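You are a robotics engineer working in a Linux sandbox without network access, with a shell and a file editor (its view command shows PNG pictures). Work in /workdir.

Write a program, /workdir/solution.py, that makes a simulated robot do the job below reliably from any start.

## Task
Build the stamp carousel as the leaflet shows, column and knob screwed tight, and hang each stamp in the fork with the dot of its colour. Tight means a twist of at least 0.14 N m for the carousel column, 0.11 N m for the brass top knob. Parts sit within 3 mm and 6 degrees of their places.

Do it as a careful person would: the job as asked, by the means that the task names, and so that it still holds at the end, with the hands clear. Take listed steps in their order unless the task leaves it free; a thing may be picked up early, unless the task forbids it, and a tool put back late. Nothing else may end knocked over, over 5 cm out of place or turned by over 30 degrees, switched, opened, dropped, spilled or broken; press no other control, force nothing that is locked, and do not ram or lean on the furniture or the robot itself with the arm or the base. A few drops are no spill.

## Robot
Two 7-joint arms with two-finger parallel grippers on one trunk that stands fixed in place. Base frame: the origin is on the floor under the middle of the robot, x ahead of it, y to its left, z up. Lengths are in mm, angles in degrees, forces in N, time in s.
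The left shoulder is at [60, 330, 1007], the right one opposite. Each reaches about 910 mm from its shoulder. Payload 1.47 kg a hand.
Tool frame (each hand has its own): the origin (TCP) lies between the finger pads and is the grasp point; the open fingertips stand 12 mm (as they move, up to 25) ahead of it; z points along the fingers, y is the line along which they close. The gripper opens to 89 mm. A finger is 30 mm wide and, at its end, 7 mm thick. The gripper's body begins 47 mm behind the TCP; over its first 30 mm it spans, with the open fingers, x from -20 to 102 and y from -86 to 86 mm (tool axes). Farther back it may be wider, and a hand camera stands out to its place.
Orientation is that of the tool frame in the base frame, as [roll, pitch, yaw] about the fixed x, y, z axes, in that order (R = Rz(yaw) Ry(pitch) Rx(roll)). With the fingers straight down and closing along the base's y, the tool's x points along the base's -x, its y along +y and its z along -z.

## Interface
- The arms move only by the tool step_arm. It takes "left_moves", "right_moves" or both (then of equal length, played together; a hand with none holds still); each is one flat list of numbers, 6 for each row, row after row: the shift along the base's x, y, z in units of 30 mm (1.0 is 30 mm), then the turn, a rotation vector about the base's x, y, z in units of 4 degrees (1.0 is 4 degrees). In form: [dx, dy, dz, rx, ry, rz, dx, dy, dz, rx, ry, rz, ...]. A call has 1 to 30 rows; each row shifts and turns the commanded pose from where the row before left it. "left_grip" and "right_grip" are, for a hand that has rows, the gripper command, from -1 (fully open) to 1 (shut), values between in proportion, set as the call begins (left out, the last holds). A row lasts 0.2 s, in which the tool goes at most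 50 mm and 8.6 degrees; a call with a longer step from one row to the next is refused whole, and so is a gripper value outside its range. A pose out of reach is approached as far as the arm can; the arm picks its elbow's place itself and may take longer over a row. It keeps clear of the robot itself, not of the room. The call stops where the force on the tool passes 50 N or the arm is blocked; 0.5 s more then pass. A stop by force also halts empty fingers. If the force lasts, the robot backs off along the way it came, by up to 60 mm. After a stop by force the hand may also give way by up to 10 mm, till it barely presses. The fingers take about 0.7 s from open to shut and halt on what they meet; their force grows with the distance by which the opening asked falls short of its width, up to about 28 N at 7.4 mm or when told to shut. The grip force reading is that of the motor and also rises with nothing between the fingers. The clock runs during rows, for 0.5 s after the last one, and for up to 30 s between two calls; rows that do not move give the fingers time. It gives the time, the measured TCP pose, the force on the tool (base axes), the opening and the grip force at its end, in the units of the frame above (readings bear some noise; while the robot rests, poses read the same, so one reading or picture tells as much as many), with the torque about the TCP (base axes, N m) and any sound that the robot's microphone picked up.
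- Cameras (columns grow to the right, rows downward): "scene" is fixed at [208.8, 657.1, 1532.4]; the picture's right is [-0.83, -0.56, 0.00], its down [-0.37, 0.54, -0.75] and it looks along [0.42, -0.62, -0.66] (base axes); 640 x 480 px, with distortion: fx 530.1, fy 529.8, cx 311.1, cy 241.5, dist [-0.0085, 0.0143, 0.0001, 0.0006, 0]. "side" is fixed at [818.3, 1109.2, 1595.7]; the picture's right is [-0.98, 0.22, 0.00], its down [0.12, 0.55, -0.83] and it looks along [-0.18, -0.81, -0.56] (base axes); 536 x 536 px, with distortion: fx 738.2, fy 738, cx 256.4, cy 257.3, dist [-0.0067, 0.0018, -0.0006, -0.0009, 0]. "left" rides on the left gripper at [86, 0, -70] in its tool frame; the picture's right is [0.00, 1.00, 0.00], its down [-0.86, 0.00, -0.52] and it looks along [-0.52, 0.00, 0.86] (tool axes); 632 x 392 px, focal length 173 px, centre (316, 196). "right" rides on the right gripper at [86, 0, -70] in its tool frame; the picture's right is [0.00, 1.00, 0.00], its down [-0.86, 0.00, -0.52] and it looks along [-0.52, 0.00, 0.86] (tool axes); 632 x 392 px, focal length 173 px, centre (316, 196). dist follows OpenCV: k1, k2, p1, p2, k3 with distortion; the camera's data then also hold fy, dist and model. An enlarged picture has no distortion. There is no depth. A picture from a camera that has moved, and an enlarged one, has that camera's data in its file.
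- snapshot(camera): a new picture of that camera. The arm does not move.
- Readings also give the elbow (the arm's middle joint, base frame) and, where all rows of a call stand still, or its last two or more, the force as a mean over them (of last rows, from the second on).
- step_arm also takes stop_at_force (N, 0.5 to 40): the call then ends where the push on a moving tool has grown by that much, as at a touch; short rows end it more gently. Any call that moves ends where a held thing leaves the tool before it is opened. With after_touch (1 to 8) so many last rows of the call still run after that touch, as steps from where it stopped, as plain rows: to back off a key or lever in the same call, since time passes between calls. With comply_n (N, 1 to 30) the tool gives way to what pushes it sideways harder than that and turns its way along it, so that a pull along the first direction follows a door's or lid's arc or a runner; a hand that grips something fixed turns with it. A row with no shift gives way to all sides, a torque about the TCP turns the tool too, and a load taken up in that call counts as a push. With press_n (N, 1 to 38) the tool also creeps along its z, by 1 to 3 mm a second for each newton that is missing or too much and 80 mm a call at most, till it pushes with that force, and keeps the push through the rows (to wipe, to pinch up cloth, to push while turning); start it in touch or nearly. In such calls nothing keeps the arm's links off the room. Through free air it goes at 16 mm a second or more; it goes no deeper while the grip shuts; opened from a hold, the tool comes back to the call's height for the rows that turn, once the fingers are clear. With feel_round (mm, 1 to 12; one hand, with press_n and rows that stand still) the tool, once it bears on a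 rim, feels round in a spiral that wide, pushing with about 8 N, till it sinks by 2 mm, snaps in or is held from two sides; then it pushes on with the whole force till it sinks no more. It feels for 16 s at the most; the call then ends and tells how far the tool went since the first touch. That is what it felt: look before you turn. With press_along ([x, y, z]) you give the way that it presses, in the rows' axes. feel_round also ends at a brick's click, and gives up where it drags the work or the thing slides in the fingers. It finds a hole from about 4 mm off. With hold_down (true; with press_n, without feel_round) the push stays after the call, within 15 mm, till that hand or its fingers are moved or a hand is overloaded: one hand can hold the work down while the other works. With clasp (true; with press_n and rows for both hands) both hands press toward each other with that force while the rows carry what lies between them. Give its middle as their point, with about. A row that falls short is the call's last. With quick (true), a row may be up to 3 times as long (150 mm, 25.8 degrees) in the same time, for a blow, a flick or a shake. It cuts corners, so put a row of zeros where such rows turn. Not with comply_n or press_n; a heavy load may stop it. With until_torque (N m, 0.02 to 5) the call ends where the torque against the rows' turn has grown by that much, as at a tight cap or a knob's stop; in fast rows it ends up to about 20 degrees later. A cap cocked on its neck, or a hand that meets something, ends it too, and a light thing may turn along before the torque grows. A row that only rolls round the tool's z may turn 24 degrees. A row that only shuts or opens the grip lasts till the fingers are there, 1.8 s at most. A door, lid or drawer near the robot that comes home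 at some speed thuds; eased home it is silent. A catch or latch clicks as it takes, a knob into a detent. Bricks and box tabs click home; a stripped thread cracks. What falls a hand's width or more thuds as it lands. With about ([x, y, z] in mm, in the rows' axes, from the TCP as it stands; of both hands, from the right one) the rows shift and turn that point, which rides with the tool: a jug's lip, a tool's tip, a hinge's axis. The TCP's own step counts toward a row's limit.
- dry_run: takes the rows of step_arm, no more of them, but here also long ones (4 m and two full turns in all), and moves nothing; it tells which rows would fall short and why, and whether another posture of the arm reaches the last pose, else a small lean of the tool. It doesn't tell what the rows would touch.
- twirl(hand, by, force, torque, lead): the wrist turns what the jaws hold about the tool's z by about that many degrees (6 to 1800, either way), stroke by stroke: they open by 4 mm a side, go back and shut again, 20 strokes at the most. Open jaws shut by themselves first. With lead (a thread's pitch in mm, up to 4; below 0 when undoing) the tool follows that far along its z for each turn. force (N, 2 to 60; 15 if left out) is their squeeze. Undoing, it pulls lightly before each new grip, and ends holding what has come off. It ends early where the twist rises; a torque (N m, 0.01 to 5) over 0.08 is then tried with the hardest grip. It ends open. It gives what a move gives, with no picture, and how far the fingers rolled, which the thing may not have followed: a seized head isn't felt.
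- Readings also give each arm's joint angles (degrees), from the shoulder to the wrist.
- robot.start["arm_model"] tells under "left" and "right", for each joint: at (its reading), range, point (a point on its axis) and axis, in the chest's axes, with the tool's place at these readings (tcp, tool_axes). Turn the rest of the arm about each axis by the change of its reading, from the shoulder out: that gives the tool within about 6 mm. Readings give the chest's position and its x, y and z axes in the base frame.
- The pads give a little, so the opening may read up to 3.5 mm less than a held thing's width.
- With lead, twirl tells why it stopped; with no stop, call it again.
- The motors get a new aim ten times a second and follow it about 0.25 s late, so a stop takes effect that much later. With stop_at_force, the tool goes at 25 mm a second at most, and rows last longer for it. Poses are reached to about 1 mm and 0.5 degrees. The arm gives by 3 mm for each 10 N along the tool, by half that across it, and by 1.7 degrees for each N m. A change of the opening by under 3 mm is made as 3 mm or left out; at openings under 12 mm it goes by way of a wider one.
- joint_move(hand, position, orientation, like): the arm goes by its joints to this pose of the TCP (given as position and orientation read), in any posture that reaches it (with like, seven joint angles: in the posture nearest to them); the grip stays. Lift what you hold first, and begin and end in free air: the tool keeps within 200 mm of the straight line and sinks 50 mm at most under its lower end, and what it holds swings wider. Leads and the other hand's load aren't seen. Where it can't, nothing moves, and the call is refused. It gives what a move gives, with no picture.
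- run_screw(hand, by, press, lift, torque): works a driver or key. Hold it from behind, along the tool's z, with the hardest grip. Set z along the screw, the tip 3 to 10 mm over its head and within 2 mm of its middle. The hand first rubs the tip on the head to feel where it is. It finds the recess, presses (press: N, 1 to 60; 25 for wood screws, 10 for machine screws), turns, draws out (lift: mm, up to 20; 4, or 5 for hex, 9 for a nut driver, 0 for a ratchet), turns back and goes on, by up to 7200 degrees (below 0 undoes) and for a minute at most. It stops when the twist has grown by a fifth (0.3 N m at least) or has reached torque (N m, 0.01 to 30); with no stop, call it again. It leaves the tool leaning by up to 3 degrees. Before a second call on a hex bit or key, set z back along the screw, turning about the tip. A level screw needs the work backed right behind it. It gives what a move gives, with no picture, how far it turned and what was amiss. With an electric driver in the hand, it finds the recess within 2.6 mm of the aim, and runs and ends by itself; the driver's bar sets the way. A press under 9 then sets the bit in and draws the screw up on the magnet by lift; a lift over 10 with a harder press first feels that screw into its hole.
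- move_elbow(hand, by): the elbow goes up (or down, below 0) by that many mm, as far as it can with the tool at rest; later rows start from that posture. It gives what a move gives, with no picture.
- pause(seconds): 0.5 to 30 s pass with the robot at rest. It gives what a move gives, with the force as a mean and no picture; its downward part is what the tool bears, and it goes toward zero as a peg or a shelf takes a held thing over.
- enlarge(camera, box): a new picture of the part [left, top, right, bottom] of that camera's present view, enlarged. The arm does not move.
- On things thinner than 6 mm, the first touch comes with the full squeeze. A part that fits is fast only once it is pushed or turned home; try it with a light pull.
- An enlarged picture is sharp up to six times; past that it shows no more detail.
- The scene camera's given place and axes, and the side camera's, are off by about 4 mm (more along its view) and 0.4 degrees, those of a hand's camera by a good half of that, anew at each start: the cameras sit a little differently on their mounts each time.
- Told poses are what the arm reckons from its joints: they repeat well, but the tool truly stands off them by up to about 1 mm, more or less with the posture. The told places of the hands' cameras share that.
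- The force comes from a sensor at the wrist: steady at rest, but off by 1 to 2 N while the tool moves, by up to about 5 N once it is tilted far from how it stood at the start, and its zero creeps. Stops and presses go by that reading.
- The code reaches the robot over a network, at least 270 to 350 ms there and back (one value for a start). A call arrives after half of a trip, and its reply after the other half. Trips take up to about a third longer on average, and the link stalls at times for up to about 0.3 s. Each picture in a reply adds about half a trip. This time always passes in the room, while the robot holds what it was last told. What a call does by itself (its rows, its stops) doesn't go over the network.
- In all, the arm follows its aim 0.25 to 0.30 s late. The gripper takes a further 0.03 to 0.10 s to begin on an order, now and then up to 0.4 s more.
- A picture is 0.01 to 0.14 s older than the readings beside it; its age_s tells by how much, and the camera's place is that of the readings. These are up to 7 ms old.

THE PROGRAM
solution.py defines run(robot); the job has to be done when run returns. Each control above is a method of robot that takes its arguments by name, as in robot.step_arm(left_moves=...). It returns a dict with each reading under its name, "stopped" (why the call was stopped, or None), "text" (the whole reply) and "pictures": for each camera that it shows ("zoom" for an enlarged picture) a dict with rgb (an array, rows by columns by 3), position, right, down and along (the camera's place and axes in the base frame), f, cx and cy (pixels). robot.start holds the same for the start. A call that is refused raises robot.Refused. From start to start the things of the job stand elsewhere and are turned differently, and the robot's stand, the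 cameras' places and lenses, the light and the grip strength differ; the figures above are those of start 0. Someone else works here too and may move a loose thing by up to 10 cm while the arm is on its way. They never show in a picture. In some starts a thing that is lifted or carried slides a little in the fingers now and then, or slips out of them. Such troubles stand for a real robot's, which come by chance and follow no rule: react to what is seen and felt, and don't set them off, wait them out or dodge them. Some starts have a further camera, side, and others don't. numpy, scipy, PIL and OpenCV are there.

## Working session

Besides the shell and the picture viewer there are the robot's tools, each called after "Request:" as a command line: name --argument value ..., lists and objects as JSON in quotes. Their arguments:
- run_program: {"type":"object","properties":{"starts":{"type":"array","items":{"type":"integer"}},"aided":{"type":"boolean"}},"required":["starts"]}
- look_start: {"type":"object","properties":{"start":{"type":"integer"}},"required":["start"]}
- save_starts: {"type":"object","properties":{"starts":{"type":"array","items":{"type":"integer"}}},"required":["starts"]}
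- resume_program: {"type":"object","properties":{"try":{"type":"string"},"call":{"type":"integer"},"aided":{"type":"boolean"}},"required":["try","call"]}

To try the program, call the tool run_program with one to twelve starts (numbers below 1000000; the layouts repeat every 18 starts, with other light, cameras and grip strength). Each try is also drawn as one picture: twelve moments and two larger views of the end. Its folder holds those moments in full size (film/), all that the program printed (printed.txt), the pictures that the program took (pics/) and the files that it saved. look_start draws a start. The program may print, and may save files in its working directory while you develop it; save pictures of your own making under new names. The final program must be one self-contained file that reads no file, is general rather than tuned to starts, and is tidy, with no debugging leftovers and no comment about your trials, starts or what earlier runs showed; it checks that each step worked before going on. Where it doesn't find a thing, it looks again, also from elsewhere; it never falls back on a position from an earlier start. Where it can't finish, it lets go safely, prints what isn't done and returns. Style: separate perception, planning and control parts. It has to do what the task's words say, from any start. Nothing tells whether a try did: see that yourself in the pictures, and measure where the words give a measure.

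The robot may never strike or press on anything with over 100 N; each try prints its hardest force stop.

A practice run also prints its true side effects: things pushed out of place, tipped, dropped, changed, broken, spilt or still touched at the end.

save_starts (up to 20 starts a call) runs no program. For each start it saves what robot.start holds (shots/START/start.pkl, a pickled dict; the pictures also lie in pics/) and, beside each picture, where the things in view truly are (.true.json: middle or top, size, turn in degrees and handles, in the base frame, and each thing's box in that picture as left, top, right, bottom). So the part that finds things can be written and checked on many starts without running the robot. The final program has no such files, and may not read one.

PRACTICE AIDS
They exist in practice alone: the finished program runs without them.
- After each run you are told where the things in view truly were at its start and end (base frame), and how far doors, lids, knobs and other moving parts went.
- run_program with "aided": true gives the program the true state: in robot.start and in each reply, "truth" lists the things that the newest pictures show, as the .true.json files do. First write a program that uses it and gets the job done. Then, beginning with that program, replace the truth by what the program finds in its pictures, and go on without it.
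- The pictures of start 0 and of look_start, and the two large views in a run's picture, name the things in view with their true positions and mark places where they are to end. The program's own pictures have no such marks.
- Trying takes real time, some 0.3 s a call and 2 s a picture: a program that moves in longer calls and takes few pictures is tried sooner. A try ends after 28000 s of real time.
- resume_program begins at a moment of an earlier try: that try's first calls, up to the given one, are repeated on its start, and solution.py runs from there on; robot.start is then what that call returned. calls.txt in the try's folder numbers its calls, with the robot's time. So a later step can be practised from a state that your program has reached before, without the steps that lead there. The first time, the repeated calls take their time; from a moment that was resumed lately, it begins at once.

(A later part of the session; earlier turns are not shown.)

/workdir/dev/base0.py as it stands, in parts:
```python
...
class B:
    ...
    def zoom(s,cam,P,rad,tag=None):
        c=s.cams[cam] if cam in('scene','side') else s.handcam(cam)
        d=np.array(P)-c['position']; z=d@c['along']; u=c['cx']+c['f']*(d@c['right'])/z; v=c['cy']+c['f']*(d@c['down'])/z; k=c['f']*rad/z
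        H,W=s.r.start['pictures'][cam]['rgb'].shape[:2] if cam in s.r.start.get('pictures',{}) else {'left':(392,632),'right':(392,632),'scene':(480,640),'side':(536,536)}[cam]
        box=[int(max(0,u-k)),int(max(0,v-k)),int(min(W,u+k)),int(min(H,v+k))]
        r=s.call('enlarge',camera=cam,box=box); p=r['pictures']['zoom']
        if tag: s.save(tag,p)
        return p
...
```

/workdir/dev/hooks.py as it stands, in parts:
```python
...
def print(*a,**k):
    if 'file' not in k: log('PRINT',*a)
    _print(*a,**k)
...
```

```bash
cd /workdir && cut -c1-200 runs/011_start1/log.txt | sed 's/ el [0-9.]* J \[[^]]*\]//; s/step_ //; s/stopped in row/row/' | awk 'NR>60' | grep -v "tighten-none" | sed -n 1,260p | cut -c1-170
```

```text
  73  182.8   . r 4  [ 400.3 -499.7 1130.1  -24.7   -0.1] F [-0.1  0.  -0.8] tw 0.010 w 88.8 
  73  182.8   > survey 
  74  187.1    . r 17  [ 469.4  -58.8 1119.9   -0.2   34.8] F [ 0.5 -0.3 -0.3] tw -0.022 w 88.8 
  76  190.8    . r 12  [ 449.7 -330.6 1119.9    0.1   35. ] F [ 0.5 -0.2 -0.3] tw -0.016 w 88.8 
  78  194.2    . r 10  [ 399.3 -499.5 1129.7  -24.9    0. ] F [-0.1 -0.1 -0.9] tw 0.000 w 88.8 
  79  197.0    . l 10  [ 450.   330.  1120.1    0.3   34.9] F [-0.1  0.6  0.3] tw 0.009 w 88.8 
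  81  200.8    . l 12  [ 469.9   59.4 1119.9   -0.1   35.2] F [-0.2  0.7  0.4] tw 0.005 w 88.8 
  82  200.8   > survey 
  83  205.3    . l 16  [ 400.4  470.5 1120.2   -0.2   34.9] F [-0.2  0.3  0.2] tw 0.016 w 88.8 
  85  209.3    . l 13  [ 370.2  130.1 1119.8    0.3   34.9] F [0.  0.5 0.4] tw 0.007 w 88.8 
  87  212.6    . l 10  [ 559.6  230.5 1120.3   -0.2   35.2] F [0.1 0.6 0.3] tw 0.003 w 88.8 
  89  216.5    . l 13  [ 399.4  499.5 1129.9   25.1    0.1] F [-0.2  0.5  0.1] tw -0.000 w 88.8 
  90  220.0    . r 13  [ 560.2 -230.3 1120.5   -0.1   35. ] F [ 0.5 -0.2 -0.1] tw -0.024 w 88.8 
  92  223.3    . r 10  [ 370.5 -129.9 1119.9   -0.1   34.9] F [ 0.5  0.  -0.1] tw -0.020 w 88.8 
  94  227.2    . r 13  [ 400.3 -470.4 1119.9   -0.1   35. ] F [ 0.3  0.  -0.3] tw -0.014 w 88.8 
  95  227.2   seen foot 0.64 [567.6 144.1 800. ] -0.0/0.0 ERR [3.56 0.13 0.  ] yaw 0.0 tilt 0
  95  227.2   > calibrate right
  96  235.2    . r 24  [ 415.5  149.9 1003.3   43.2   30.1] F [ 0.3 -1.3 -0.3] tw -0.026 w 88.8 
  98  238.7    . r 11  [ 509.3  -67.9 1025.5   43.2   30. ] F [ 0.2 -1.4 -0.1] tw -0.027 w 88.8 
 100  244.3    . r 21  [466.5 170.1 994.8 -66.7   0.1] F [ 0.  -0.1 -1.1] tw -0.000 w 88.8 
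 102  249.6    . r 20  [ 521.1  101.5 1008.9   42.5    0.1] F [ 0.  -0.1 -1. ] tw 0.000 w 88.8 
 104  255.0    . r 20  [585.4  41.1 994.8 153.2  -0.1] F [ 0.  -0.3 -1. ] tw 0.000 w 88.8 
 105  255.0   < calibrate None cam [ 2.29 -1.49  2.95] [ 0.11 -0.18 -0.03] foot ERR [0.01 0.7  0.  ] yaw 0.0 tilt 0
 105  255.0   > calibrate left
 106  262.5    . r 30  [ 403.5 -492.  1129.2  -22.    -0.4] F [ 0.   0.2 -0.9] tw 0.000 w 88.8 
 107  264.0    . r 3  [ 401.4 -500.8 1130.7  -24.9   -0.4] F [-0.1  0.  -0.9] tw -0.010 w 88.8 
 108  267.8    . l 15  [ 499.9  283.  1003.5  -20.2   30. ] F [-0.2  0.5  0.2] tw -0.011 w 88.8 
 110  271.8    . l 13  [ 387.7   13.6 1025.1    4.9   29.9] F [-0.1  0.9  0.1] tw 0.002 w 88.8 
 112  277.9    . l 24  [ 603.6  191.3 1008.8 -130.    -0.1] F [0.  0.2 0.3] tw 0.000 w 88.8 
 114  283.4    . l 21  [614.8 127.1 969.9 -20.4   0. ] F [-0.1  0.5  0.1] tw -0.000 w 88.8 
 116  289.0    . l 21  [ 564.2   82.4 1009.    89.6    0.2] F [-0.1  0.3  0. ] tw -0.000 w 88.8 
 117  289.0   < calibrate None cam [-0.83  4.62 -2.78] [ 0.07  0.22 -0.31] foot ERR [0.27 0.17 0.  ] yaw 0.0 tilt 0
 117  289.0   seen wheel 0.97 [543.5 400.8 800. ] 33.1/0.0 ERR [-0.51  1.8  -0.5 ] yaw 0.1 tilt 0
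 117  289.0   seen red stamp 0.72 [ 716.1 -265.5  800. ] -58.5/0.0 ERR [-0.85  0.45  0.  ] yaw 2.5 tilt 0
 117  289.0   seen yellow stamp 0.62 [584.6 -14.  800. ] 147.2/0.0 ERR [-1.37  0.03  0.  ] yaw 179.2 tilt 0
 117  289.0   seen green stamp 0.80 [ 653.8 -169.4  800. ] 93.1/0.0 ERR [-0.22  0.61  0.  ] yaw 2.1 tilt 0
 117  289.0   seen blue stamp 0.82 [ 508.2 -264.8  800. ] -53.5/0.0 ERR [-0.84  0.25  0.  ] yaw -0.5 tilt 0
 117  289.0   seen purple stamp 0.68 [564.6 -79.1 800. ] 82.1/0.0 ERR [-0.4  -0.09  0.  ] yaw 179.1 tilt 0
 117  289.0   seen black stamp 0.57 [474.2 -61.6 800. ] -99.3/0.0 ERR [-0.82  1.43  0.  ] yaw -0.3 tilt 0
 117  289.0   seen knob 0.78 [463.7 159.3 800. ] -0.0/0.0 ERR [-1.27  0.31  0.3 ] yaw 0.0 tilt 0
 117  289.0   seen column 0.82 [699.1 287.1 800. ] -0.0/0.0 ERR [-0.89  0.1   0.5 ] yaw 0.0 tilt 0
 117  289.0  === STEP 1 call 117
 117  289.0  > start_thread column
 117  289.0   > thread_on column foot 14.00 14.00 1.00
 117  289.0    > fetch column 
 117  289.0     > pick column T(left lean 0 spin 15 [564. 144. 824.] True)
 118  308.3      . l 1 {'left_grip': 0.011235955056179803} [ 564.2   82.4 1008.9   90.1    0.2] F [0.  0.5 0. ] tw -0.000 w 44.4 
 119  312.2      . l 15  [698.9 286.2 992.7  14.7  -0.1] F [-0.1  0.5  0. ] tw 0.000 w 44.4 
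 121  312.2      seen column 0.48 [706.1 290.3 800. ] -0.0/0.0 ERR [6.06 3.35 0.5 ] yaw 0.0 tilt 0
 121  312.2     < pick False 
 121  312.2     > pick column T(left lean 0 spin 0 [564. 144. 824.] True)
 122  315.3      . l 6  [705.8 290.7 992.8   0.1  -0.2] F [-0.2  0.5  0. ] tw 0.000 w 44.4 
 124  315.3      seen column 0.39 [704.5 292.7 800. ] -0.0/0.0 ERR [4.5  5.72 0.5 ] yaw 0.0 tilt 0
 124  315.3      > find column
 125  317.8       . l 1 {'left_grip': -1.0} [705.8 290.8 992.8   0.1  -0.2] F [-0.3  0.5  0. ] tw 0.000 w 88.8 
 126  321.2       . l 13  [ 667.2  326.9 1079.3  -43.4   15.2] F [-0.2  0.5  0. ] tw -0.002 w 88.8 
 128  325.6       . l 15  [ 662.8  258.6 1079.    36.3   14.8] F [0.  0.9 0.2] tw -0.002 w 88.8 
 129  325.6       seen column 0.75 [699.7 287.2 800. ] -0.0/0.0 ERR [-0.34  0.19  0.5 ] yaw 0.0 tilt 0
 129  325.6     < pick False 
 129  325.6     > pick column T(left lean 0 spin 15 [564. 144. 824.] True)
 130  327.6      . l 1 {'left_grip': 0.011235955056179803} [ 662.7  258.7 1079.1   36.3   14.8] F [-0.1  0.8  0.3] tw -0.003 w 44.4 
 131  330.5      . l 10  [699.7 287.1 992.7  15.   -0. ] F [-0.2  0.5 -0.1] tw 0.000 w 44.4 
 133  330.5      seen column 0.49 [703.2 289.  800. ] -0.0/0.0 ERR [3.24 2.03 0.5 ] yaw 0.0 tilt 0
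 134  333.4      . l 5  [703.2 288.7 972.6  15.   -0. ] F [ 0.   0.4 -0.2] tw -0.010 w 44.4 
 135  337.0      . l 14 {'stop_at_force': 4.0} [703.2 289.2 904.8  15.   -0. ] F [0.1 0.7 0.2] tw 0.000 w 44.4 
 136  338.5      . l 3  [703.2 289.2 905.2  15.   -0. ] F [0.  0.6 0.1] tw 0.000 w 44.4 
 137  340.0      . l 1 {'left_grip': 1.0} [703.  289.3 906.1  15.   -0. ] F [0.1 0.5 0. ] tw -0.010 w 22.1 
 138  342.0      . l 6  [703.7 289.  930.7  15.   -0. ] F [-0.1  0.4 -1.2] tw 0.000 w 22.1 
 138  342.0     < pick True 
 138  342.0    < fetch [564.3 144.2 824. ] -30.0/0.0 
 138  342.0    > measure_base foot [564.3 144.2 929.2 -15.   -0. ] (60,-30)
 139  346.9     . l 20  [517.1  97.6 965.8  44.8   0.2] F [ 0.1  0.8 -0.9] tw -0.000 w 22.1 
 141  352.6     . l 22  [518.4 190.8 967.  -44.8   0. ] F [ 0.   0.6 -1. ] tw 0.000 w 22.1 
 142  352.6    < measure_base None [564.3 144.2 801.5] -0.0/0.0 ERR [0.33 0.17 1.46] yaw 0.0 tilt 0
 143  356.8    . l 14  [564.3 144.4 952.  -14.9  -0.2] F [-0.1  0.6 -1.2] tw -0.010 w 22.1 
 144  356.8    load column d [-2.14  0.23 -2.01] rot [-0.37 -0.59 -0.  ] end [-3.1   0.83 -2.01] w 22.1 ERR [ 0.77 -0.38  2.32] yaw 0.0 tilt 1
 145  358.8    . l 3  [566.7 144.6 947.3 -15.    0.9] F [ 0.   0.6 -1. ] tw -0.011 w 22.1 
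 146  360.2    . l 3  [566.4 144.3 946.4 -14.9   0.2] F [ 0.1  0.6 -1.1] tw -0.000 w 22.1 
 147  361.7    . l 3  [566.9 144.4 947.  -14.9   0.9] F [-0.1  0.4 -1. ] tw -0.001 w 22.1 
 148  363.1    . l 3  [566.3 144.4 944.9 -15.2   0.5] F [-0.2  0.6 -1.1] tw -0.011 w 22.1 
 149  364.6    . l 3  [566.3 144.3 944.6 -15.2   0.5] F [-0.2  0.6 -1.1] tw -0.011 w 22.1 
 150  366.1    . l 3  [566.5 144.4 944.3 -14.7   0.5] F [-0.2  0.6 -1.2] tw -0.001 w 22.1 
 151  368.1    . l 6 {'stop_at_force': 3.0} [566.8 144.5 939.  -15.2   0.6] F [ 0.1  0.1 -1.1] tw -0.010 w 22.1 
 152  369.8    . l 9 {'stop_at_force': 3.0} [567.6 143.2 935.  -15.3   0.7] F [ 2.1 -1.5 -1.8] tw 0.009 w 22.1 STOP row 4 (left hand): the force 
 152  369.8   < thread_on 6.33 
 153  371.0   . l 1 {'left_grip': 0.2808988764044944} [566.4 145.  935.8 -15.3   0.7] F [-0.1  0.5  0. ] tw -0.011 w 31.9 
 153  371.0  === STEP 2 call 153
 153  371.0  > screw column
 154  372.5   . l 3  [564.6 143.9 936.8 -15.3   0.1] F [0.  0.7 0. ] tw -0.000 w 31.9 
 155  374.0   . l 3  [564.5 143.7 937.8 -15.3   0.2] F [-0.2  0.6 -0.1] tw -0.000 w 31.9 
 156  375.4   . l 3  [563.7 144.  937.1 -15.3  -0.4] F [-0.1  0.5  0. ] tw 0.001 w 31.9 
 157  416.3   . l twirl 0 {'by': 720, 'force': 25, 'torque': 0.2, 'lead': 1.25} [ 563.9  143.8  934.1 -195.1    0.7] F [-0.1  0.6 -0.1] tw -0.009 w 34.0 ('fingers
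 158  473.9   . l twirl 0 {'by': 720, 'force': 25, 'torque': 0.2, 'lead': 1.25} [ 565.1  143.7  932.1 -140.9   -0.2] F [-0.4  0.2  0. ] tw -0.010 w 33.1 ('fingers rol
 158  473.9   > tighten column 0.20
 159  477.6    . l 14  [565.6 143.7 931.9 -70.7  -0.3] F [-0.2  0.3 -0.1] tw -0.010 w 33.1 
 160  481.3    . l 14  [563.7 143.6 931.3  -0.3   0.2] F [-0.3  0.3  0. ] tw -0.000 w 33.1 
 161  482.7    . l 3  [564.1 144.4 930.9   0.2  -0.1] F [-0.2  0.3 -0.2] tw -0.010 w 33.1 
 162  484.2    . l 3  [564.2 144.4 931.   -0.3  -0.1] F [-0.3  0.5 -0.2] tw -0.010 w 33.1 
 163  485.6    . l 3  [565.  143.7 931.   -0.3   0.2] F [-0.4  0.5 -0.1] tw -0.010 w 33.1 
 164  486.9    . l 1 {'left_grip': 1.0} [564.9 143.9 931.   -0.3   0.2] F [-0.4  0.8  0.1] tw -0.000 w 22.1 
 165  488.4    . l 3  [564.9 143.9 930.9  -2.6   0.2] F [-0.2  0.3  0.1] tw -0.230 w 22.1 
 165  488.4   < tighten 0.22 
 166  489.6   . l 1 {'left_grip': 0.011235955056179803} [564.9 143.9 930.9  -3.1   0.2] F [-0.3  0.6 -0.2] tw -0.011 w 43.9 
 167  492.1   . l 8  [ 564.7  143.9 1003.3   -3.1    0.2] F [-0.3  0.5 -0.1] tw 0.010 w 43.9 
 167  492.1  === STEP 3 call 167
 167  492.1  > clear_foot
 167  492.1   > fetch knob None
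 167  492.1    > pick knob T(left lean 0 spin 315 [530. 284. 800.] False)
 168  493.4     . l 1 {'left_grip': -0.12359550561797761} [ 564.7  143.9 1003.3   -3.1    0.2] F [-0.3  0.5 -0.2] tw 0.010 w 49.9 
 169  496.9     . l 13  [463.8 159.2 880.  -44.9   0. ] F [-0.3  0.3 -0.3] tw -0.010 w 49.9 
 171  496.9     seen knob 0.70 [462.4 161.  800. ] -0.0/0.0 ERR [-2.56  2.03  0.3 ] yaw 0.0 tilt 0
 172  499.8     . l 5  [462.7 161.  860.1 -44.8   0. ] F [-0.3  0.5  0. ] tw -0.010 w 49.9 
 173  501.9     . l 6 {'stop_at_force': 4.0} [462.4 161.  830.3 -44.8   0. ] F [-0.1  0.2 -0.1] tw 0.000 w 49.9 
 174  503.4     . l 3  [462.3 161.  830.4 -45.3   0. ] F [-0.2  0.4 -0.2] tw 0.000 w 49.9 
 175  504.8     . l 3  [462.3 161.1 830.4 -44.8   0. ] F [-0.3  0.4 -0.1] tw -0.010 w 49.9 
 176  506.3     . l 3  [462.3 161.  830.4 -44.8   0. ] F [-0.3  0.4 -0.1] tw -0.010 w 49.9 
 177  508.3     . l 1 {'left_grip': 1.0} [462.1 160.9 831.5 -44.9   0. ] F [-0.1  0.2  0. ] tw -0.010 w 27.1 
 178  510.3     . l 6  [463.  161.4 855.1 -45.3   0.1] F [-0.3  0.3 -1. ] tw -0.010 w 27.1 
 178  510.3    < pick True 
 178  510.3    > set_down [529.7 284.5 800. ] 45.0/0.0
 179  514.4     . l 16  [529.2 283.6 855.    0.2   0.1] F [-0.3  0.3 -1. ] tw -0.010 w 27.1 
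 180  514.4     load knob d [ 0.65  0.18 -0.02] rot [-0.01  0.43  0.  ] end [ 0.8   0.19 -0.02] w 27.1 ERR [-2.    0.39  0.93] yaw 0.0 tilt 0
 181  516.9     . l 6 {'stop_at_force': 3.0} [529.9 284.7 834.5   0.1  -0.4] F [-0.3  0.5 -0.7] tw -0.019 w 27.1 
 182  519.1     . l 9 {'stop_at_force': 2.5} [529.1 285.3 831.5   0.2  -0.4] F [-0.1  0.4 -0.1] tw -0.010 w 27.1 STOP row 7 (left hand): the forc
 182  519.1     > release knob
 183  520.6      . l 1 {'left_grip': -0.12359550561797761} [529.1 285.3 831.5   0.2  -0.4] F [-0.1  0.3 -0.1] tw -0.010 w 50.4 
 184  522.6      . l 6  [529.6 284.9 870.6   0.2  -0.6] F [-0.2  0.2 -0.2] tw -0.010 w 50.4 
 184  522.6  === STEP 4 call 184
 184  522.6  > mount_wheel
 184  522.6   > thread_on wheel foot 33.00 22.00 0.55
 184  522.6    > fetch wheel 
 184  522.6     > pick wheel T(left lean 0 spin 30 [564. 144. 931.] True)
 185  527.8      . l 16  [542.6 400.6 874.7  63.   -0.1] F [-0.1  0.5 -0.3] tw -0.010 w 50.4 
 187  527.8      seen wheel 0.88 [543.3 397.8 800. ] 33.1/0.0 ERR [-0.67 -1.21 -0.5 ] yaw 0.1 tilt 0
 188  530.7      . l 5  [543.5 398.  854.6  63.5   0. ] F [-0.4  0.6 -0.3] tw -0.010 w 50.4 
 189  532.5      . l 5 {'stop_at_force': 4.0} [543.6 398.2 830.7  63.    0. ] F [-0.2  0.4 -0.2] tw -0.010 w 50.4 
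 190  534.0      . l 3  [543.6 397.8 830.7  63.    0. ] F [-0.4  0.4 -0.1] tw -0.010 w 50.4 
 191  535.5      . l 1 {'left_grip': 1.0} [543.5 397.9 830.7  63.1   0. ] F [-0.3  0.4 -0.1] tw -0.030 w 25.2 
 192  537.5      . l 6  [543.4 397.8 855.2  63.4   0. ] F [-0.1  0.6 -1.9] tw -0.010 w 24.0 
 192  537.5     < pick True 
 192  537.5    < fetch [564.3 144.2 931.5] -105.0/0.0 
 192  537.5    > measure_base foot [564.4 144.1 962.2 -75.1  -0. ] (60,-30)
 193  544.0     . l 24  [456.9   1.  959.8 -15.1  -0. ] F [-0.3  0.5 -1.9] tw -0.010 w 24.0 
 195  549.2     . l 17  [ 421.   251.8  961.  -105.1    0.2] F [-0.3  0.6 -2. ] tw -0.009 w 24.0 
 196  549.2    < measure_base None [565.7 144.1 801.3] -0.0/0.0 ERR [1.7  0.08 1.3 ] yaw 0.0 tilt 0
 197  553.1    . l 12  [ 566.   143.7 1002.2  -75.5    0.2] F [-0.6  0.6 -1.9] tw -0.010 w 24.0 
 198  553.1    load wheel d [ 0.3  -0.    0.53] rot [-0.01  0.09  2.04] end [ 0.32 -0.    0.53] w 24.0 ERR [-0.84  2.49 -0.53] yaw 5.6 tilt 0
 199  555.0    . l 3  [565.9 144.1 999.9 -73.   -0.3] F [-0.3  0.4 -1.6] tw 0.000 w 24.0 
 200  556.5    . l 3  [565.7 143.9 999.4 -73.    0. ] F [-0.3  0.7 -1.7] tw -0.010 w 24.0 
 201  558.0    . l 3  [565.7 144.8 999.5 -73.5  -0.3] F [-0.4  0.5 -1.9] tw -0.020 w 24.0 
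 202  560.2    . l 7 {'stop_at_force': 3.0} [565.6 144.4 986.6 -73.    0. ] F [-0.3  0.6 -1.5] tw -0.010 w 24.0 
 203  561.7    . l 3  [565.7 144.4 986.8 -73.    0. ] F [-0.2  0.6 -1.6] tw -0.010 w 24.0 
 204  563.2    . l 3  [565.9 144.3 986.6 -73.   -0.4] F [-3.   1.5 -0.8] tw -0.010 w 24.0 
 205  564.6    . l 3  [565.6 144.2 985.8 -72.9  -0.2] F [-0.2  2.3 -1.8] tw -0.010 w 24.0 
 206  566.6    . l 6 {'stop_at_force': 3.0} [565.5 144.  983.  -73.2  -0.2] F [-0.6  1.4 -2.4] tw -0.010 w 24.0 STOP row 6 (left hand): the force
 207  567.7    . l 1  [565.4 144.2 985.8 -73.2   0.1] F [-1.8  2.7 -2.5] tw -0.020 w 24.0 
 208  569.2    . l 3  [565.5 144.1 985.8 -73.1  -0.2] F [-1.9  3.5 -2.4] tw -0.010 w 24.0 
 209  570.6    . l 3  [565.9 144.  986.7 -73.1   0. ] F [-2.   3.4 -2.9] tw -0.010 w 24.0 
 210  572.1    . l 3  [565.4 143.9 986.9 -73.   -0. ] F [-0.4  3.7 -2.6] tw -0.010 w 24.0 
 211  573.5    . l 7 {'stop_at_force': 3.0} [565.  143.9 986.7 -73.    0. ] F [-0.4  2.8 -2.2] tw -0.000 w 24.0 STOP row 3 (left hand): the force
 212  574.5    . l 1  [565.2 143.5 988.7 -73.   -0.2] F [-1.6  3.8 -2.9] tw 0.000 w 24.0 
 213  576.0    . l 3  [565.7 143.8 988.3 -73.4  -0. ] F [-2.9  4.2 -0.7] tw -0.010 w 24.0 
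 214  577.5    . l 3  [565.7 143.9 986.5 -72.9  -0. ] F [-2.4  4.4 -0.3] tw -0.010 w 24.0 
 215  578.9    . l 3  [565.8 144.2 986.4 -73.4  -0.2] F [-3.6  3.8 -1. ] tw -0.010 w 24.0 
 216  580.9    . l 6 {'stop_at_force': 3.0} [565.8 143.9 982.6 -73.2  -0.4] F [-2.4  3.4 -2.4] tw -0.010 w 24.0 STOP row 6 (left hand): the force
 217  582.0    . l 1  [565.7 143.8 984.5 -73.2   0. ] F [-1.5  3.6 -3.3] tw -0.010 w 24.0 
 218  583.5    . l 3  [566.  143.8 987.2 -72.8  -0.2] F [-3.4  3.7 -2.2] tw -0.010 w 24.0 
 219  584.9    . l 3  [566.  143.8 987.2 -73.3  -0.1] F [-4.2  3.8 -0.8] tw -0.010 w 24.0 
 220  586.4    . l 3  [566.7 143.6 987.4 -72.9   0. ] F [-4.3  4.1 -0.4] tw -0.010 w 24.0 
 221  588.6    . l 7 {'stop_at_force': 3.0} [565.9 144.2 982.6 -73.    0.1] F [-1.3  1.5 -1.2] tw -0.010 w 24.0 STOP row 7 (left hand): the force
 222  589.7    . l 1  [566.2 145.  984.1 -73.    0. ] F [-2.7  1.5 -3. ] tw -0.020 w 24.0 
 223  591.2    . l 3  [566.  144.6 986.9 -73.   -0. ] F [-2.9  2.4 -2.8] tw -0.010 w 24.0 
 224  592.6    . l 3  [565.8 144.5 986.9 -73.5  -0.2] F [-3.4  1.9 -2.2] tw -0.010 w 24.0 
 225  594.1    . l 3  [566.  144.6 986.9 -73.   -0. ] F [-3.2  2.1 -2.2] tw -0.010 w 24.0 
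 226  595.9    . l 7 {'stop_at_force': 3.0} [566.2 144.3 985.2 -73.    0. ] F [-3.4  2.2 -0.7] tw -0.010 w 24.0 STOP row 5 (left hand): the force
 227  597.0    . l 1  [566.2 144.8 986.6 -73.   -0. ] F [-2.9  2.1 -3.2] tw -0.010 w 24.0 
 228  598.5    . l 3  [566.2 144.8 986.7 -73.   -0. ] F [-3.   2.1 -3. ] tw -0.010 w 24.0 
 229  599.9    . l 3  [565.6 143.8 987.2 -72.9  -0.3] F [-0.6  1.  -2. ] tw -0.010 w 24.0 
 230  601.4    . l 3  [564.7 144.4 986.8 -73.4  -0. ] F [-0.3  0.5 -1.9] tw -0.010 w 24.0 
 231  603.6    . l 7 {'stop_at_force': 3.0} [565.9 144.3 982.5 -73.5  -0.1] F [-0.5  0.7 -0.3] tw -0.020 w 24.0 STOP row 7 (left hand): the force
 232  604.7    . l 1  [566.  144.9 985.2 -73.    0.3] F [-0.5  0.3 -1.8] tw -0.020 w 24.0 
 233  606.2    . l 3  [564.7 144.6 986.8 -73.   -0.1] F [-0.3  0.5 -1.8] tw -0.020 w 24.0 
 234  607.6    . l 3  [565.3 143.7 986.3 -73.5  -0.4] F [-0.2  0.5 -1.8] tw -0.020 w 24.0 
 235  609.1    . l 3  [565.3 143.9 986.8 -73.   -0.1] F [-0.4  0.7 -2. ] tw -0.020 w 24.0 
 236  611.5    . l 7 {'stop_at_force': 3.0} [565.1 144.2 982.4 -73.   -0.1] F [-0.2  0.6  0.1] tw -0.020 w 24.0 STOP row 7 (left hand): the force
 237  612.6    . l 1  [565.1 144.4 985.1 -73.   -0.1] F [-0.3  0.3 -1.8] tw -0.020 w 24.0 
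 238  614.0    . l 3  [564.8 143.5 986.9 -73.   -0.1] F [-0.5  1.4 -1.7] tw -0.010 w 24.0 
 239  615.5    . l 3  [564.6 143.6 986.3 -73.   -0.1] F [-0.5  0.9 -1.8] tw -0.010 w 24.0 
 240  616.9    . l 3  [564.9 144.8 987.  -73.5   0.2] F [-0.4  0.5 -2. ] tw -0.020 w 24.0 
 241  619.2    . l 7 {'stop_at_force': 3.0} [565.  143.8 982.7 -73.   -0.2] F [-0.5  0.6 -1.8] tw -0.020 w 24.0 STOP row 7 (left hand): the force
 242  620.3    . l 1  [565.1 143.9 986.  -73.   -0.1] F [-0.4  0.5 -1.6] tw -0.020 w 24.0 
 243  621.7    . l 3  [566.  143.9 986.1 -73.   -0.2] F [-1.4  2.  -2.1] tw -0.010 w 24.0 
 244  623.2    . l 3  [565.2 143.7 986.3 -73.   -0.1] F [-1.7  3.4 -1.9] tw -0.010 w 24.0 
 245  624.7    . l 3  [565.2 143.7 986.4 -73.   -0.1] F [-1.7  3.5 -2. ] tw -0.010 w 24.0 
 246  626.1    . l 6 {'stop_at_force': 3.0} [565.8 143.8 985.1 -73.   -0.1] F [-1.1  3.7 -2.4] tw -0.010 w 24.0 STOP row 3 (left hand): the force
 247  627.2    . l 1  [566.1 143.5 988.1 -73.4  -0. ] F [-2.   3.5 -2.3] tw -0.020 w 24.0 
 248  628.7    . l 3  [566.2 143.3 988.1 -72.8  -0.3] F [-2.4  3.9 -0.7] tw -0.010 w 24.0 
 249  630.1    . l 3  [565.8 143.5 986.2 -73.4  -0.2] F [-4.   4.2 -0.1] tw -0.020 w 24.0 
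 250  631.6    . l 3  [566.3 143.2 986.4 -72.9  -0.1] F [-4.4  4.3  0.1] tw -0.020 w 24.0 
 251  633.6    . l 6 {'stop_at_force': 3.0} [565.8 143.9 982.6 -72.9  -0.2] F [-2.2  3.1 -2.5] tw -0.020 w 24.0 STOP row 6 (left hand): the force
 252  634.7    . l 1  [566.2 143.2 983.6 -72.9  -0.2] F [-3.1  2.8 -3.4] tw -0.020 w 24.0 
 253  636.2    . l 3  [566.6 144.9 987.3 -73.5   0.4] F [-3.4  1.9 -3. ] tw -0.020 w 24.0 
 254  637.6    . l 3  [566.3 144.6 987.3 -73.1  -0.1] F [-3.8  2.3 -2.4] tw -0.020 w 24.0 
 255  639.1    . l 3  [566.1 144.3 987.3 -73.2  -0.2] F [-3.8  2.6 -0.6] tw -0.020 w 24.0 
 256  641.3    . l 7 {'stop_at_force': 3.0} [566.2 144.5 982.6 -72.9  -0.1] F [-2.8  2.1 -2.2] tw -0.020 w 24.0 STOP row 7 (left hand): the force
 257  642.3    . l 1  [566.8 145.3 985.3 -72.9  -0.2] F [-4.2  3.4 -1.7] tw -0.010 w 24.0 
 258  643.8    . l 3  [566.3 144.6 986.6 -72.9  -0.1] F [-2.7  1.8 -2.4] tw -0.010 w 24.0 
 259  645.2    . l 3  [566.7 145.6 987.  -73.4   0.2] F [-1.1  0.4 -1.9] tw -0.020 w 24.0 
 260  646.7    . l 3  [565.4 145.1 986.5 -72.9  -0.2] F [-0.1  0.4 -1.9] tw -0.020 w 24.0 
 261  649.0    . l 6 {'stop_at_force': 3.0} [565.7 145.1 982.3 -72.9  -0.2] F [ 0.   0.4 -0.1] tw -0.030 w 24.0 STOP row 6 (left hand): the force
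 262  650.0    . l 1  [565.6 145.5 984.9 -72.9   0.2] F [-0.1  0.4 -1.8] tw -0.030 w 24.0 
 263  651.5    . l 3  [565.  144.5 986.8 -73.4  -0.5] F [-0.3  0.4 -1.7] tw -0.030 w 24.0 
 264  653.0    . l 3  [564.8 144.8 986.4 -72.9  -0.2] F [-0.2  0.2 -1.9] tw -0.030 w 24.0 
 265  654.4    . l 3  [565.  144.9 986.9 -73.4   0.2] F [-0.1  0.2 -1.9] tw -0.030 w 24.0 
 266  656.9    . l 7 {'stop_at_force': 3.0} [564.7 144.4 982.5 -72.9  -0.2] F [-0.2  0.4 -0.1] tw -0.030 w 24.0 STOP row 7 (left hand): the force
 267  658.0    . l 1  [564.4 144.6 984.9 -72.9  -0.2] F [ 0.1  0.5 -2. ] tw -0.040 w 24.0 
 268  659.5    . l 3  [566.  143.9 986.9 -73.4   0. ] F [-1.3  2.4 -2.3] tw -0.020 w 24.0 
 269  660.9    . l 3  [564.8 143.4 986.5 -72.8  -0.1] F [-0.4  2.9 -1.2] tw -0.020 w 24.0 
 270  662.4    . l 3  [564.4 143.2 986.7 -72.9  -0.3] F [-0.5  3.2 -2.2] tw -0.020 w 24.0 
 271  664.4    . l 7 {'stop_at_force': 3.0} [565.  143.6 983.4 -73.4   0. ] F [-0.7  2.4 -2.6] tw -0.030 w 24.0 STOP row 6 (left hand): the force
 272  665.5    . l 1  [565.2 143.4 985.1 -73.3  -0.1] F [-1.2  3.6 -3. ] tw -0.020 w 24.0 
 273  666.9    . l 3  [566.2 143.  987.3 -73.3   0. ] F [-2.1  3.6 -2.4] tw -0.020 w 24.0 
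 274  668.4    . l 3  [566.2 143.3 987.2 -72.8   0.1] F [-3.8  3.9 -0.6] tw -0.020 w 24.0 
 275  669.8    . l 3  [566.  143.1 987.1 -73.3  -0.4] F [-3.   4.2 -0.8] tw -0.030 w 24.0 
 276  672.1    . l 7 {'stop_at_force': 3.0} [566.  143.6 982.5 -73.2  -0.3] F [-1.8  3.8 -1.5] tw -0.020 w 24.0 STOP row 7 (left hand): the force
 277  673.2    . l 1  [566.  143.6 985.  -73.2  -0.1] F [-3.3  3.4 -2.1] tw -0.020 w 24.0 
 278  674.6    . l 3  [565.9 143.7 985.5 -73.2  -0.1] F [-2.8  2.9 -3.5] tw -0.030 w 24.0 
 279  676.1    . l 3  [566.8 143.8 987.5 -72.8  -0.2] F [-3.5  2.1 -2.9] tw -0.030 w 24.0 
 280  677.6    . l 3  [566.8 143.8 987.6 -72.9  -0. ] F [-3.9  2.4 -1.1] tw -0.030 w 24.0 
 281  679.9    . l 8 {'stop_at_force': 3.0} [566.2 144.1 983.2 -73.5  -0.2] F [-3.1  2.1 -2.7] tw -0.030 w 24.0 STOP row 7 (left hand): the force
 282  681.0    . l 1  [566.7 144.8 986.2 -73.4  -0.2] F [-3.   2.5 -3.1] tw -0.020 w 24.0 
 283  682.4    . l 3  [566.7 145.1 986.3 -73.    0.3] F [-3.5  2.5 -2.5] tw -0.020 w 24.0 
 284  683.9    . l 3  [566.6 145.  987.1 -73.    0. ] F [-1.5  0.4 -1.8] tw -0.020 w 24.0 
 285  685.3    . l 3  [566.5 145.3 986.6 -73.    0. ] F [-0.5  0.5 -1.8] tw -0.030 w 24.0 
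 286  687.8    . l 7 {'stop_at_force': 3.0} [566.7 145.3 982.4 -73.    0. ] F [-0.1  0.4  0. ] tw -0.040 w 24.0 STOP row 7 (left hand): the force
 287  688.8    . l 1  [566.7 145.5 984.8 -73.5  -0.4] F [-0.1  0.3 -1.7] tw -0.030 w 24.0 
 288  690.3    . l 3  [565.2 144.9 987.  -73.    0. ] F [-0.1  0.2 -1.8] tw -0.030 w 24.0 
 289  691.8    . l 3  [565.1 144.9 986.9 -73.    0. ] F [ 0.   0.2 -1.8] tw -0.020 w 24.0 
 290  693.2    . l 3  [565.  144.9 986.3 -73.    0. ] F [-0.1  0.4 -1.8] tw -0.030 w 24.0 
 291  695.3    . l 6 {'stop_at_force': 3.0} [564.6 145.4 981.  -73.   -0.1] F [-1.   0.9 -0.6] tw -0.030 w 24.0 
 292  699.1    . l 15 {'stop_at_force': 3.0} [564.5 145.8 960.1 -73.5  -0.1] F [-1.   0.7  0.1] tw -0.030 w 24.0 
 292  699.1   < thread_on -2.43 
 292  699.1   > release wheel
 293  700.6    . l 1 {'left_grip': -0.0786516853932584} [564.6 145.6 959.  -73.5  -0.1] F [-0.2  0.3  0. ] tw -0.040 w 47.5 
 294  702.6    . l 6  [564.9 145.8 993.4 -73.5  -0.1] F [ 0.1  0.3 -0.1] tw -0.030 w 47.5 
 294  702.6  === STEP 5 call 294
 294  702.6  > start_thread knob
 294  702.6   > thread_on knob wheel 11.00 11.00 1.00
 294  702.6    > fetch knob 
 294  702.6     > pick knob T(left lean 0 spin 15 [566. 144. 953.] True)
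 295  709.0      . l 27  [529.6 285.7 879.9  60.3  -0. ] F [-0.2  0.3 -0.2] tw -0.040 w 47.5 
 297  709.0      seen knob 0.75 [530.9 283.2 800. ] -0.0/0.0 ERR [-1.09 -1.83  0.3 ] yaw 0.0 tilt 0
 297  709.0     < pick False 
 297  709.0     > pick knob T(left lean 0 spin 60 [566. 144. 953.] True)
 298  711.6      . l 4  [531.5 283.4 880.2  59.8  -0. ] F [-0.3  0.2  0.1] tw -0.040 w 47.5 
 300  711.6      seen knob 0.75 [530.6 283.2 800. ] -0.0/0.0 ERR [-1.38 -1.82  0.3 ] yaw 0.0 tilt 0
 301  714.5      . l 5  [530.8 282.6 860.5  60.2  -0. ] F [-0.1  0.7  0. ] tw -0.040 w 47.5 
 302  716.8      . l 7 {'stop_at_force': 4.0} [530.6 283.5 829.3  59.7   0. ] F [-0.2  0.4  0. ] tw -0.030 w 47.5 
 303  718.2      . l 3  [531.  283.1 830.8  60.2  -0.1] F [-0.2  0.4 -0.1] tw -0.040 w 47.5 
 304  719.7      . l 3  [531.  283.2 830.8  60.2  -0. ] F [-0.3  0.5  0. ] tw -0.040 w 47.5 
```

```bash
cd /workdir && ls runs/011_start7/fit runs/011_start7/pics | head -80; cat tools/v.py
```

```text
runs/011_start7/fit:
0015_foot.jpg
0017_foot.jpg
0019_foot.jpg
0021_foot.jpg
0023_foot.jpg
0050_foot.jpg
0052_foot.jpg
0054_foot.jpg
0056_foot.jpg
0058_foot.jpg
0062_foot.jpg
0064_foot.jpg
0066_foot.jpg
0068_foot.jpg
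0070_foot.jpg
0074_column.jpg
0083_foot.jpg
0085_foot.jpg
0087_column.jpg

runs/011_start7/pics:
000_left.json
000_left.png
000_right.json
000_right.png
000_scene.json
000_scene.png
000_side.json
000_side.png
008_zoom.json
008_zoom.png
010_zoom.json
010_zoom.png
014_zoom.json
014_zoom.png
017_zoom.json
017_zoom.png
019_zoom.json
019_zoom.png
022_zoom.json
022_zoom.png
025_zoom.json
025_zoom.png
028_zoom.json
028_zoom.png
031_zoom.json
031_zoom.png
038_zoom.json
038_zoom.png
040_zoom.json
040_zoom.png
044_zoom.json
044_zoom.png
047_zoom.json
047_zoom.png
049_zoom.json
049_zoom.png
052_zoom.json
052_zoom.png
054_zoom.json
054_zoom.png
058_zoom.json
058_zoom.png
061_zoom.json
061_zoom.png
063_zoom.json
063_zoom.png
066_zoom.json
066_zoom.png
068_zoom.json
068_zoom.png
071_zoom.json
071_zoom.png
073_zoom.json
073_zoom.png
076_zoom.json
076_zoom.png
081_zoom.json
081_zoom.png
import pickle,sys,cv2,numpy as np
def load(f):
    if f.endswith('.pkl'):
        d=pickle.load(open(f,'rb')); return d['pic']['rgb'][:,:,::-1].copy()
    return cv2.imread(f)
def tile(ims,cols,out,scale=1,gain=1):
    H=max(i.shape[0] for i in ims);W=max(i.shape[1] for i in ims)
    rows=(len(ims)+cols-1)//cols; o=np.zeros((rows*H,cols*W,3),np.uint8)
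    for k,i in enumerate(ims): o[k//cols*H:k//cols*H+i.shape[0],k%cols*W:k%cols*W+i.shape[1]]=i
    if gain!=1: o=(255*(o/255.)**(1/gain)).astype(np.uint8)
    if scale!=1:o=cv2.resize(o,None,fx=scale,fy=scale,interpolation=cv2.INTER_AREA if scale<1 else cv2.INTER_CUBIC)
    cv2.imwrite(out,o)
if __name__=='__main__':
    out,cols,scale,gain=sys.argv[1:5]
    tile([load(f) for f in sys.argv[5:]],int(cols),out,float(scale),float(gain))
```

```bash
cd /workdir && F=runs/011_start7/fit; python3 tools/v.py /tmp/a.png 3 0.8 1 $F/0062_foot.jpg $F/0064_foot.jpg $F/0066_foot.jpg $F/0068_foot.jpg $F/0083_foot.jpg $F/0087_column.jpg; python3 -c "
import cv2;print(cv2.imread('$F/0062_foot.jpg').shape)"; cat runs/011_start7/pics/081_zoom.json
```

```text
(392, 632, 3)
{"position": [535.0, 281.5, 1106.8], "right": [-0.7243, -0.6895, 0.0025], "down": [-0.6894, 0.7242, 0.0163], "along": [-0.013, 0.0101, -0.9999], "f": 686.1, "cx": 72.5, "cy": 368.2, "age_s": 0.038}
```

View /tmp/a.png

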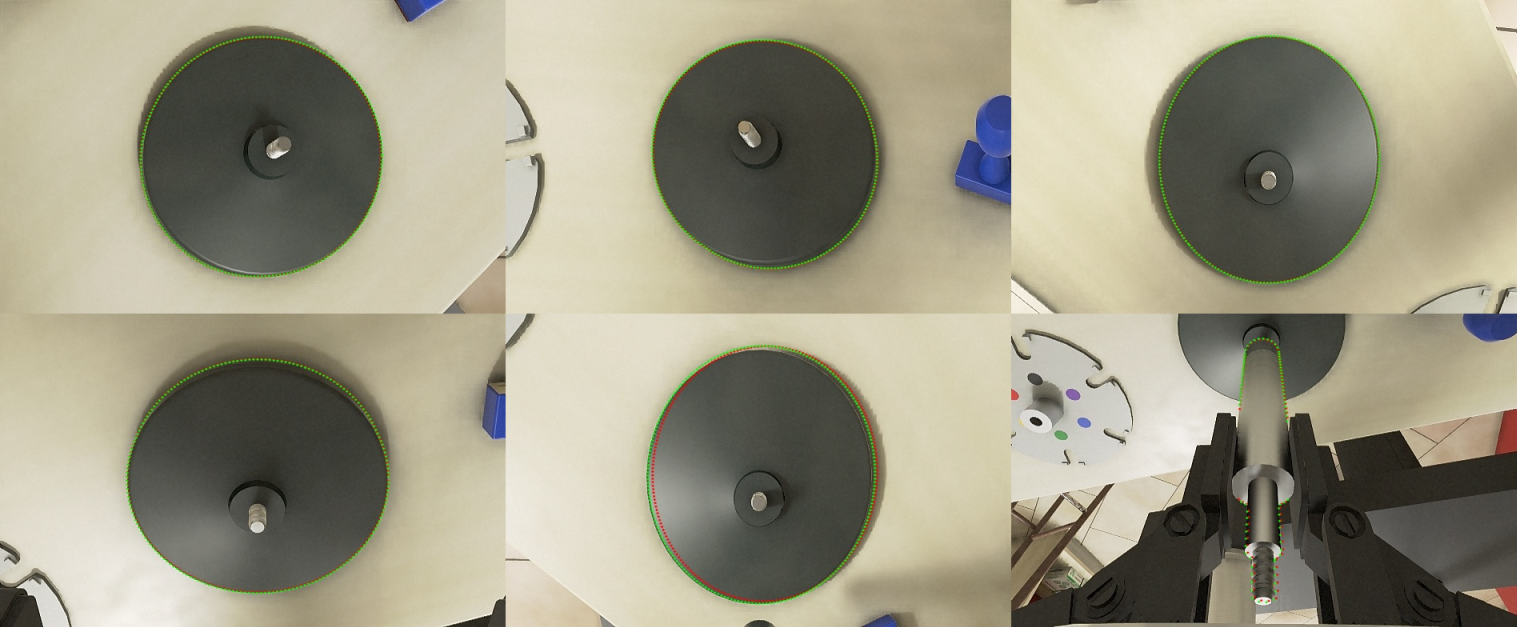

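```bash
cd /workdir && ls runs/011_start7/pics | tail -12; grep -n "enlarge\|snapshot" runs/011_start7/calls.txt | tail -8; python3 - <<'E'
import cv2,glob,numpy as np
fs=sorted(glob.glob('runs/011_start7/pics/*zoom.png'))
print(fs[-6:])
a=cv2.imread(fs[-3]);b=cv2.imread(fs[-2])
o=np.hstack([a[20:380,130:510],b[20:380,130:510]])
o=(255*(o/255.)**(1/1.8)).astype(np.uint8)
cv2.imwrite('/tmp/a.png',cv2.resize(o,None,fx=2,fy=2,interpolation=cv2.INTER_CUBIC))
E
```

```text
091_zoom.json
091_zoom.png
095_left.json
095_left.png
096_zoom.json
096_zoom.png
107_zoom.json
107_zoom.png
109_zoom.json
109_zoom.png
111_zoom.json
111_zoom.png
66:66 167.3 s enlarge
68:68 173.1 s enlarge
70:70 178.7 s enlarge
73:73 200.6 s snapshot
74:74 201.1 s enlarge
83:83 220.8 s enlarge
85:85 226.6 s enlarge
87:87 230.9 s enlarge
['runs/011_start7/pics/089_zoom.png', 'runs/011_start7/pics/091_zoom.png', 'runs/011_start7/pics/096_zoom.png', 'runs/011_start7/pics/107_zoom.png', 'runs/011_start7/pics/109_zoom.png', 'runs/011_start7/pics/111_zoom.png']
```

View /tmp/a.png

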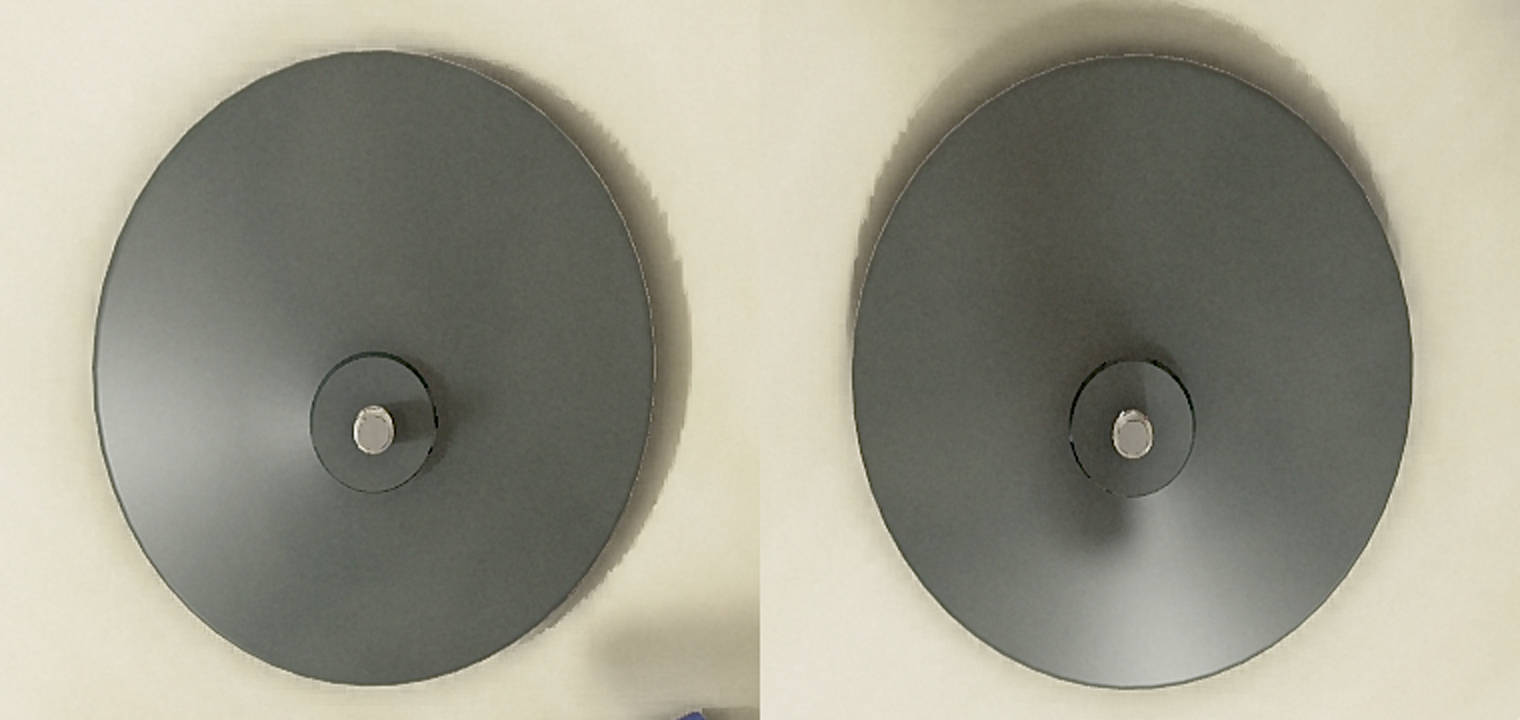

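```bash
cd /workdir && F=runs/011_start1/fit; ls $F | tr '\n' ' '; python3 tools/v.py /tmp/a.png 3 0.8 1 $F/0121_column.jpg $F/0133_column.jpg $F/0144_column.jpg $F/0171_knob.jpg $F/0187_wheel.jpg $F/0198_wheel.jpg $F/0194_foot.jpg $F/0196_foot.jpg $F/0180_knob.jpg
```

```text
0015_foot.jpg 0017_foot.jpg 0019_foot.jpg 0021_foot.jpg 0023_foot.jpg 0050_foot.jpg 0052_foot.jpg 0054_foot.jpg 0056_foot.jpg 0058_foot.jpg 0062_foot.jpg 0064_foot.jpg 0066_foot.jpg 0068_foot.jpg 0070_foot.jpg 0097_foot.jpg 0099_foot.jpg 0101_foot.jpg 0103_foot.jpg 0105_foot.jpg 0109_foot.jpg 0111_foot.jpg 0113_foot.jpg 0115_foot.jpg 0117_foot.jpg 0121_column.jpg 0124_column.jpg 0127_column.jpg 0129_column.jpg 0133_column.jpg 0140_foot.jpg 0142_foot.jpg 0144_column.jpg 0171_knob.jpg 0180_knob.jpg 0187_wheel.jpg 0194_foot.jpg 0196_foot.jpg 0198_wheel.jpg 0297_knob.jpg 0300_knob.jpg 0309_wheel.jpg 0311_wheel.jpg 0313_knob.jpg 0373_red.jpg 0382_wheel.jpg 0383_red.jpg 0395_yellow.jpg 0404_wheel.jpg 0405_yellow.jpg 0416_green.jpg 0425_wheel.jpg 0426_green.jpg 0434_blue.jpg 0443_wheel.jpg 0444_blue.jpg 0458_purple.jpg 0468_wheel.jpg 0469_purple.jpg 0479_black.jpg 0482_black.jpg 0489_wheel.jpg 0490_black.jpg 
```

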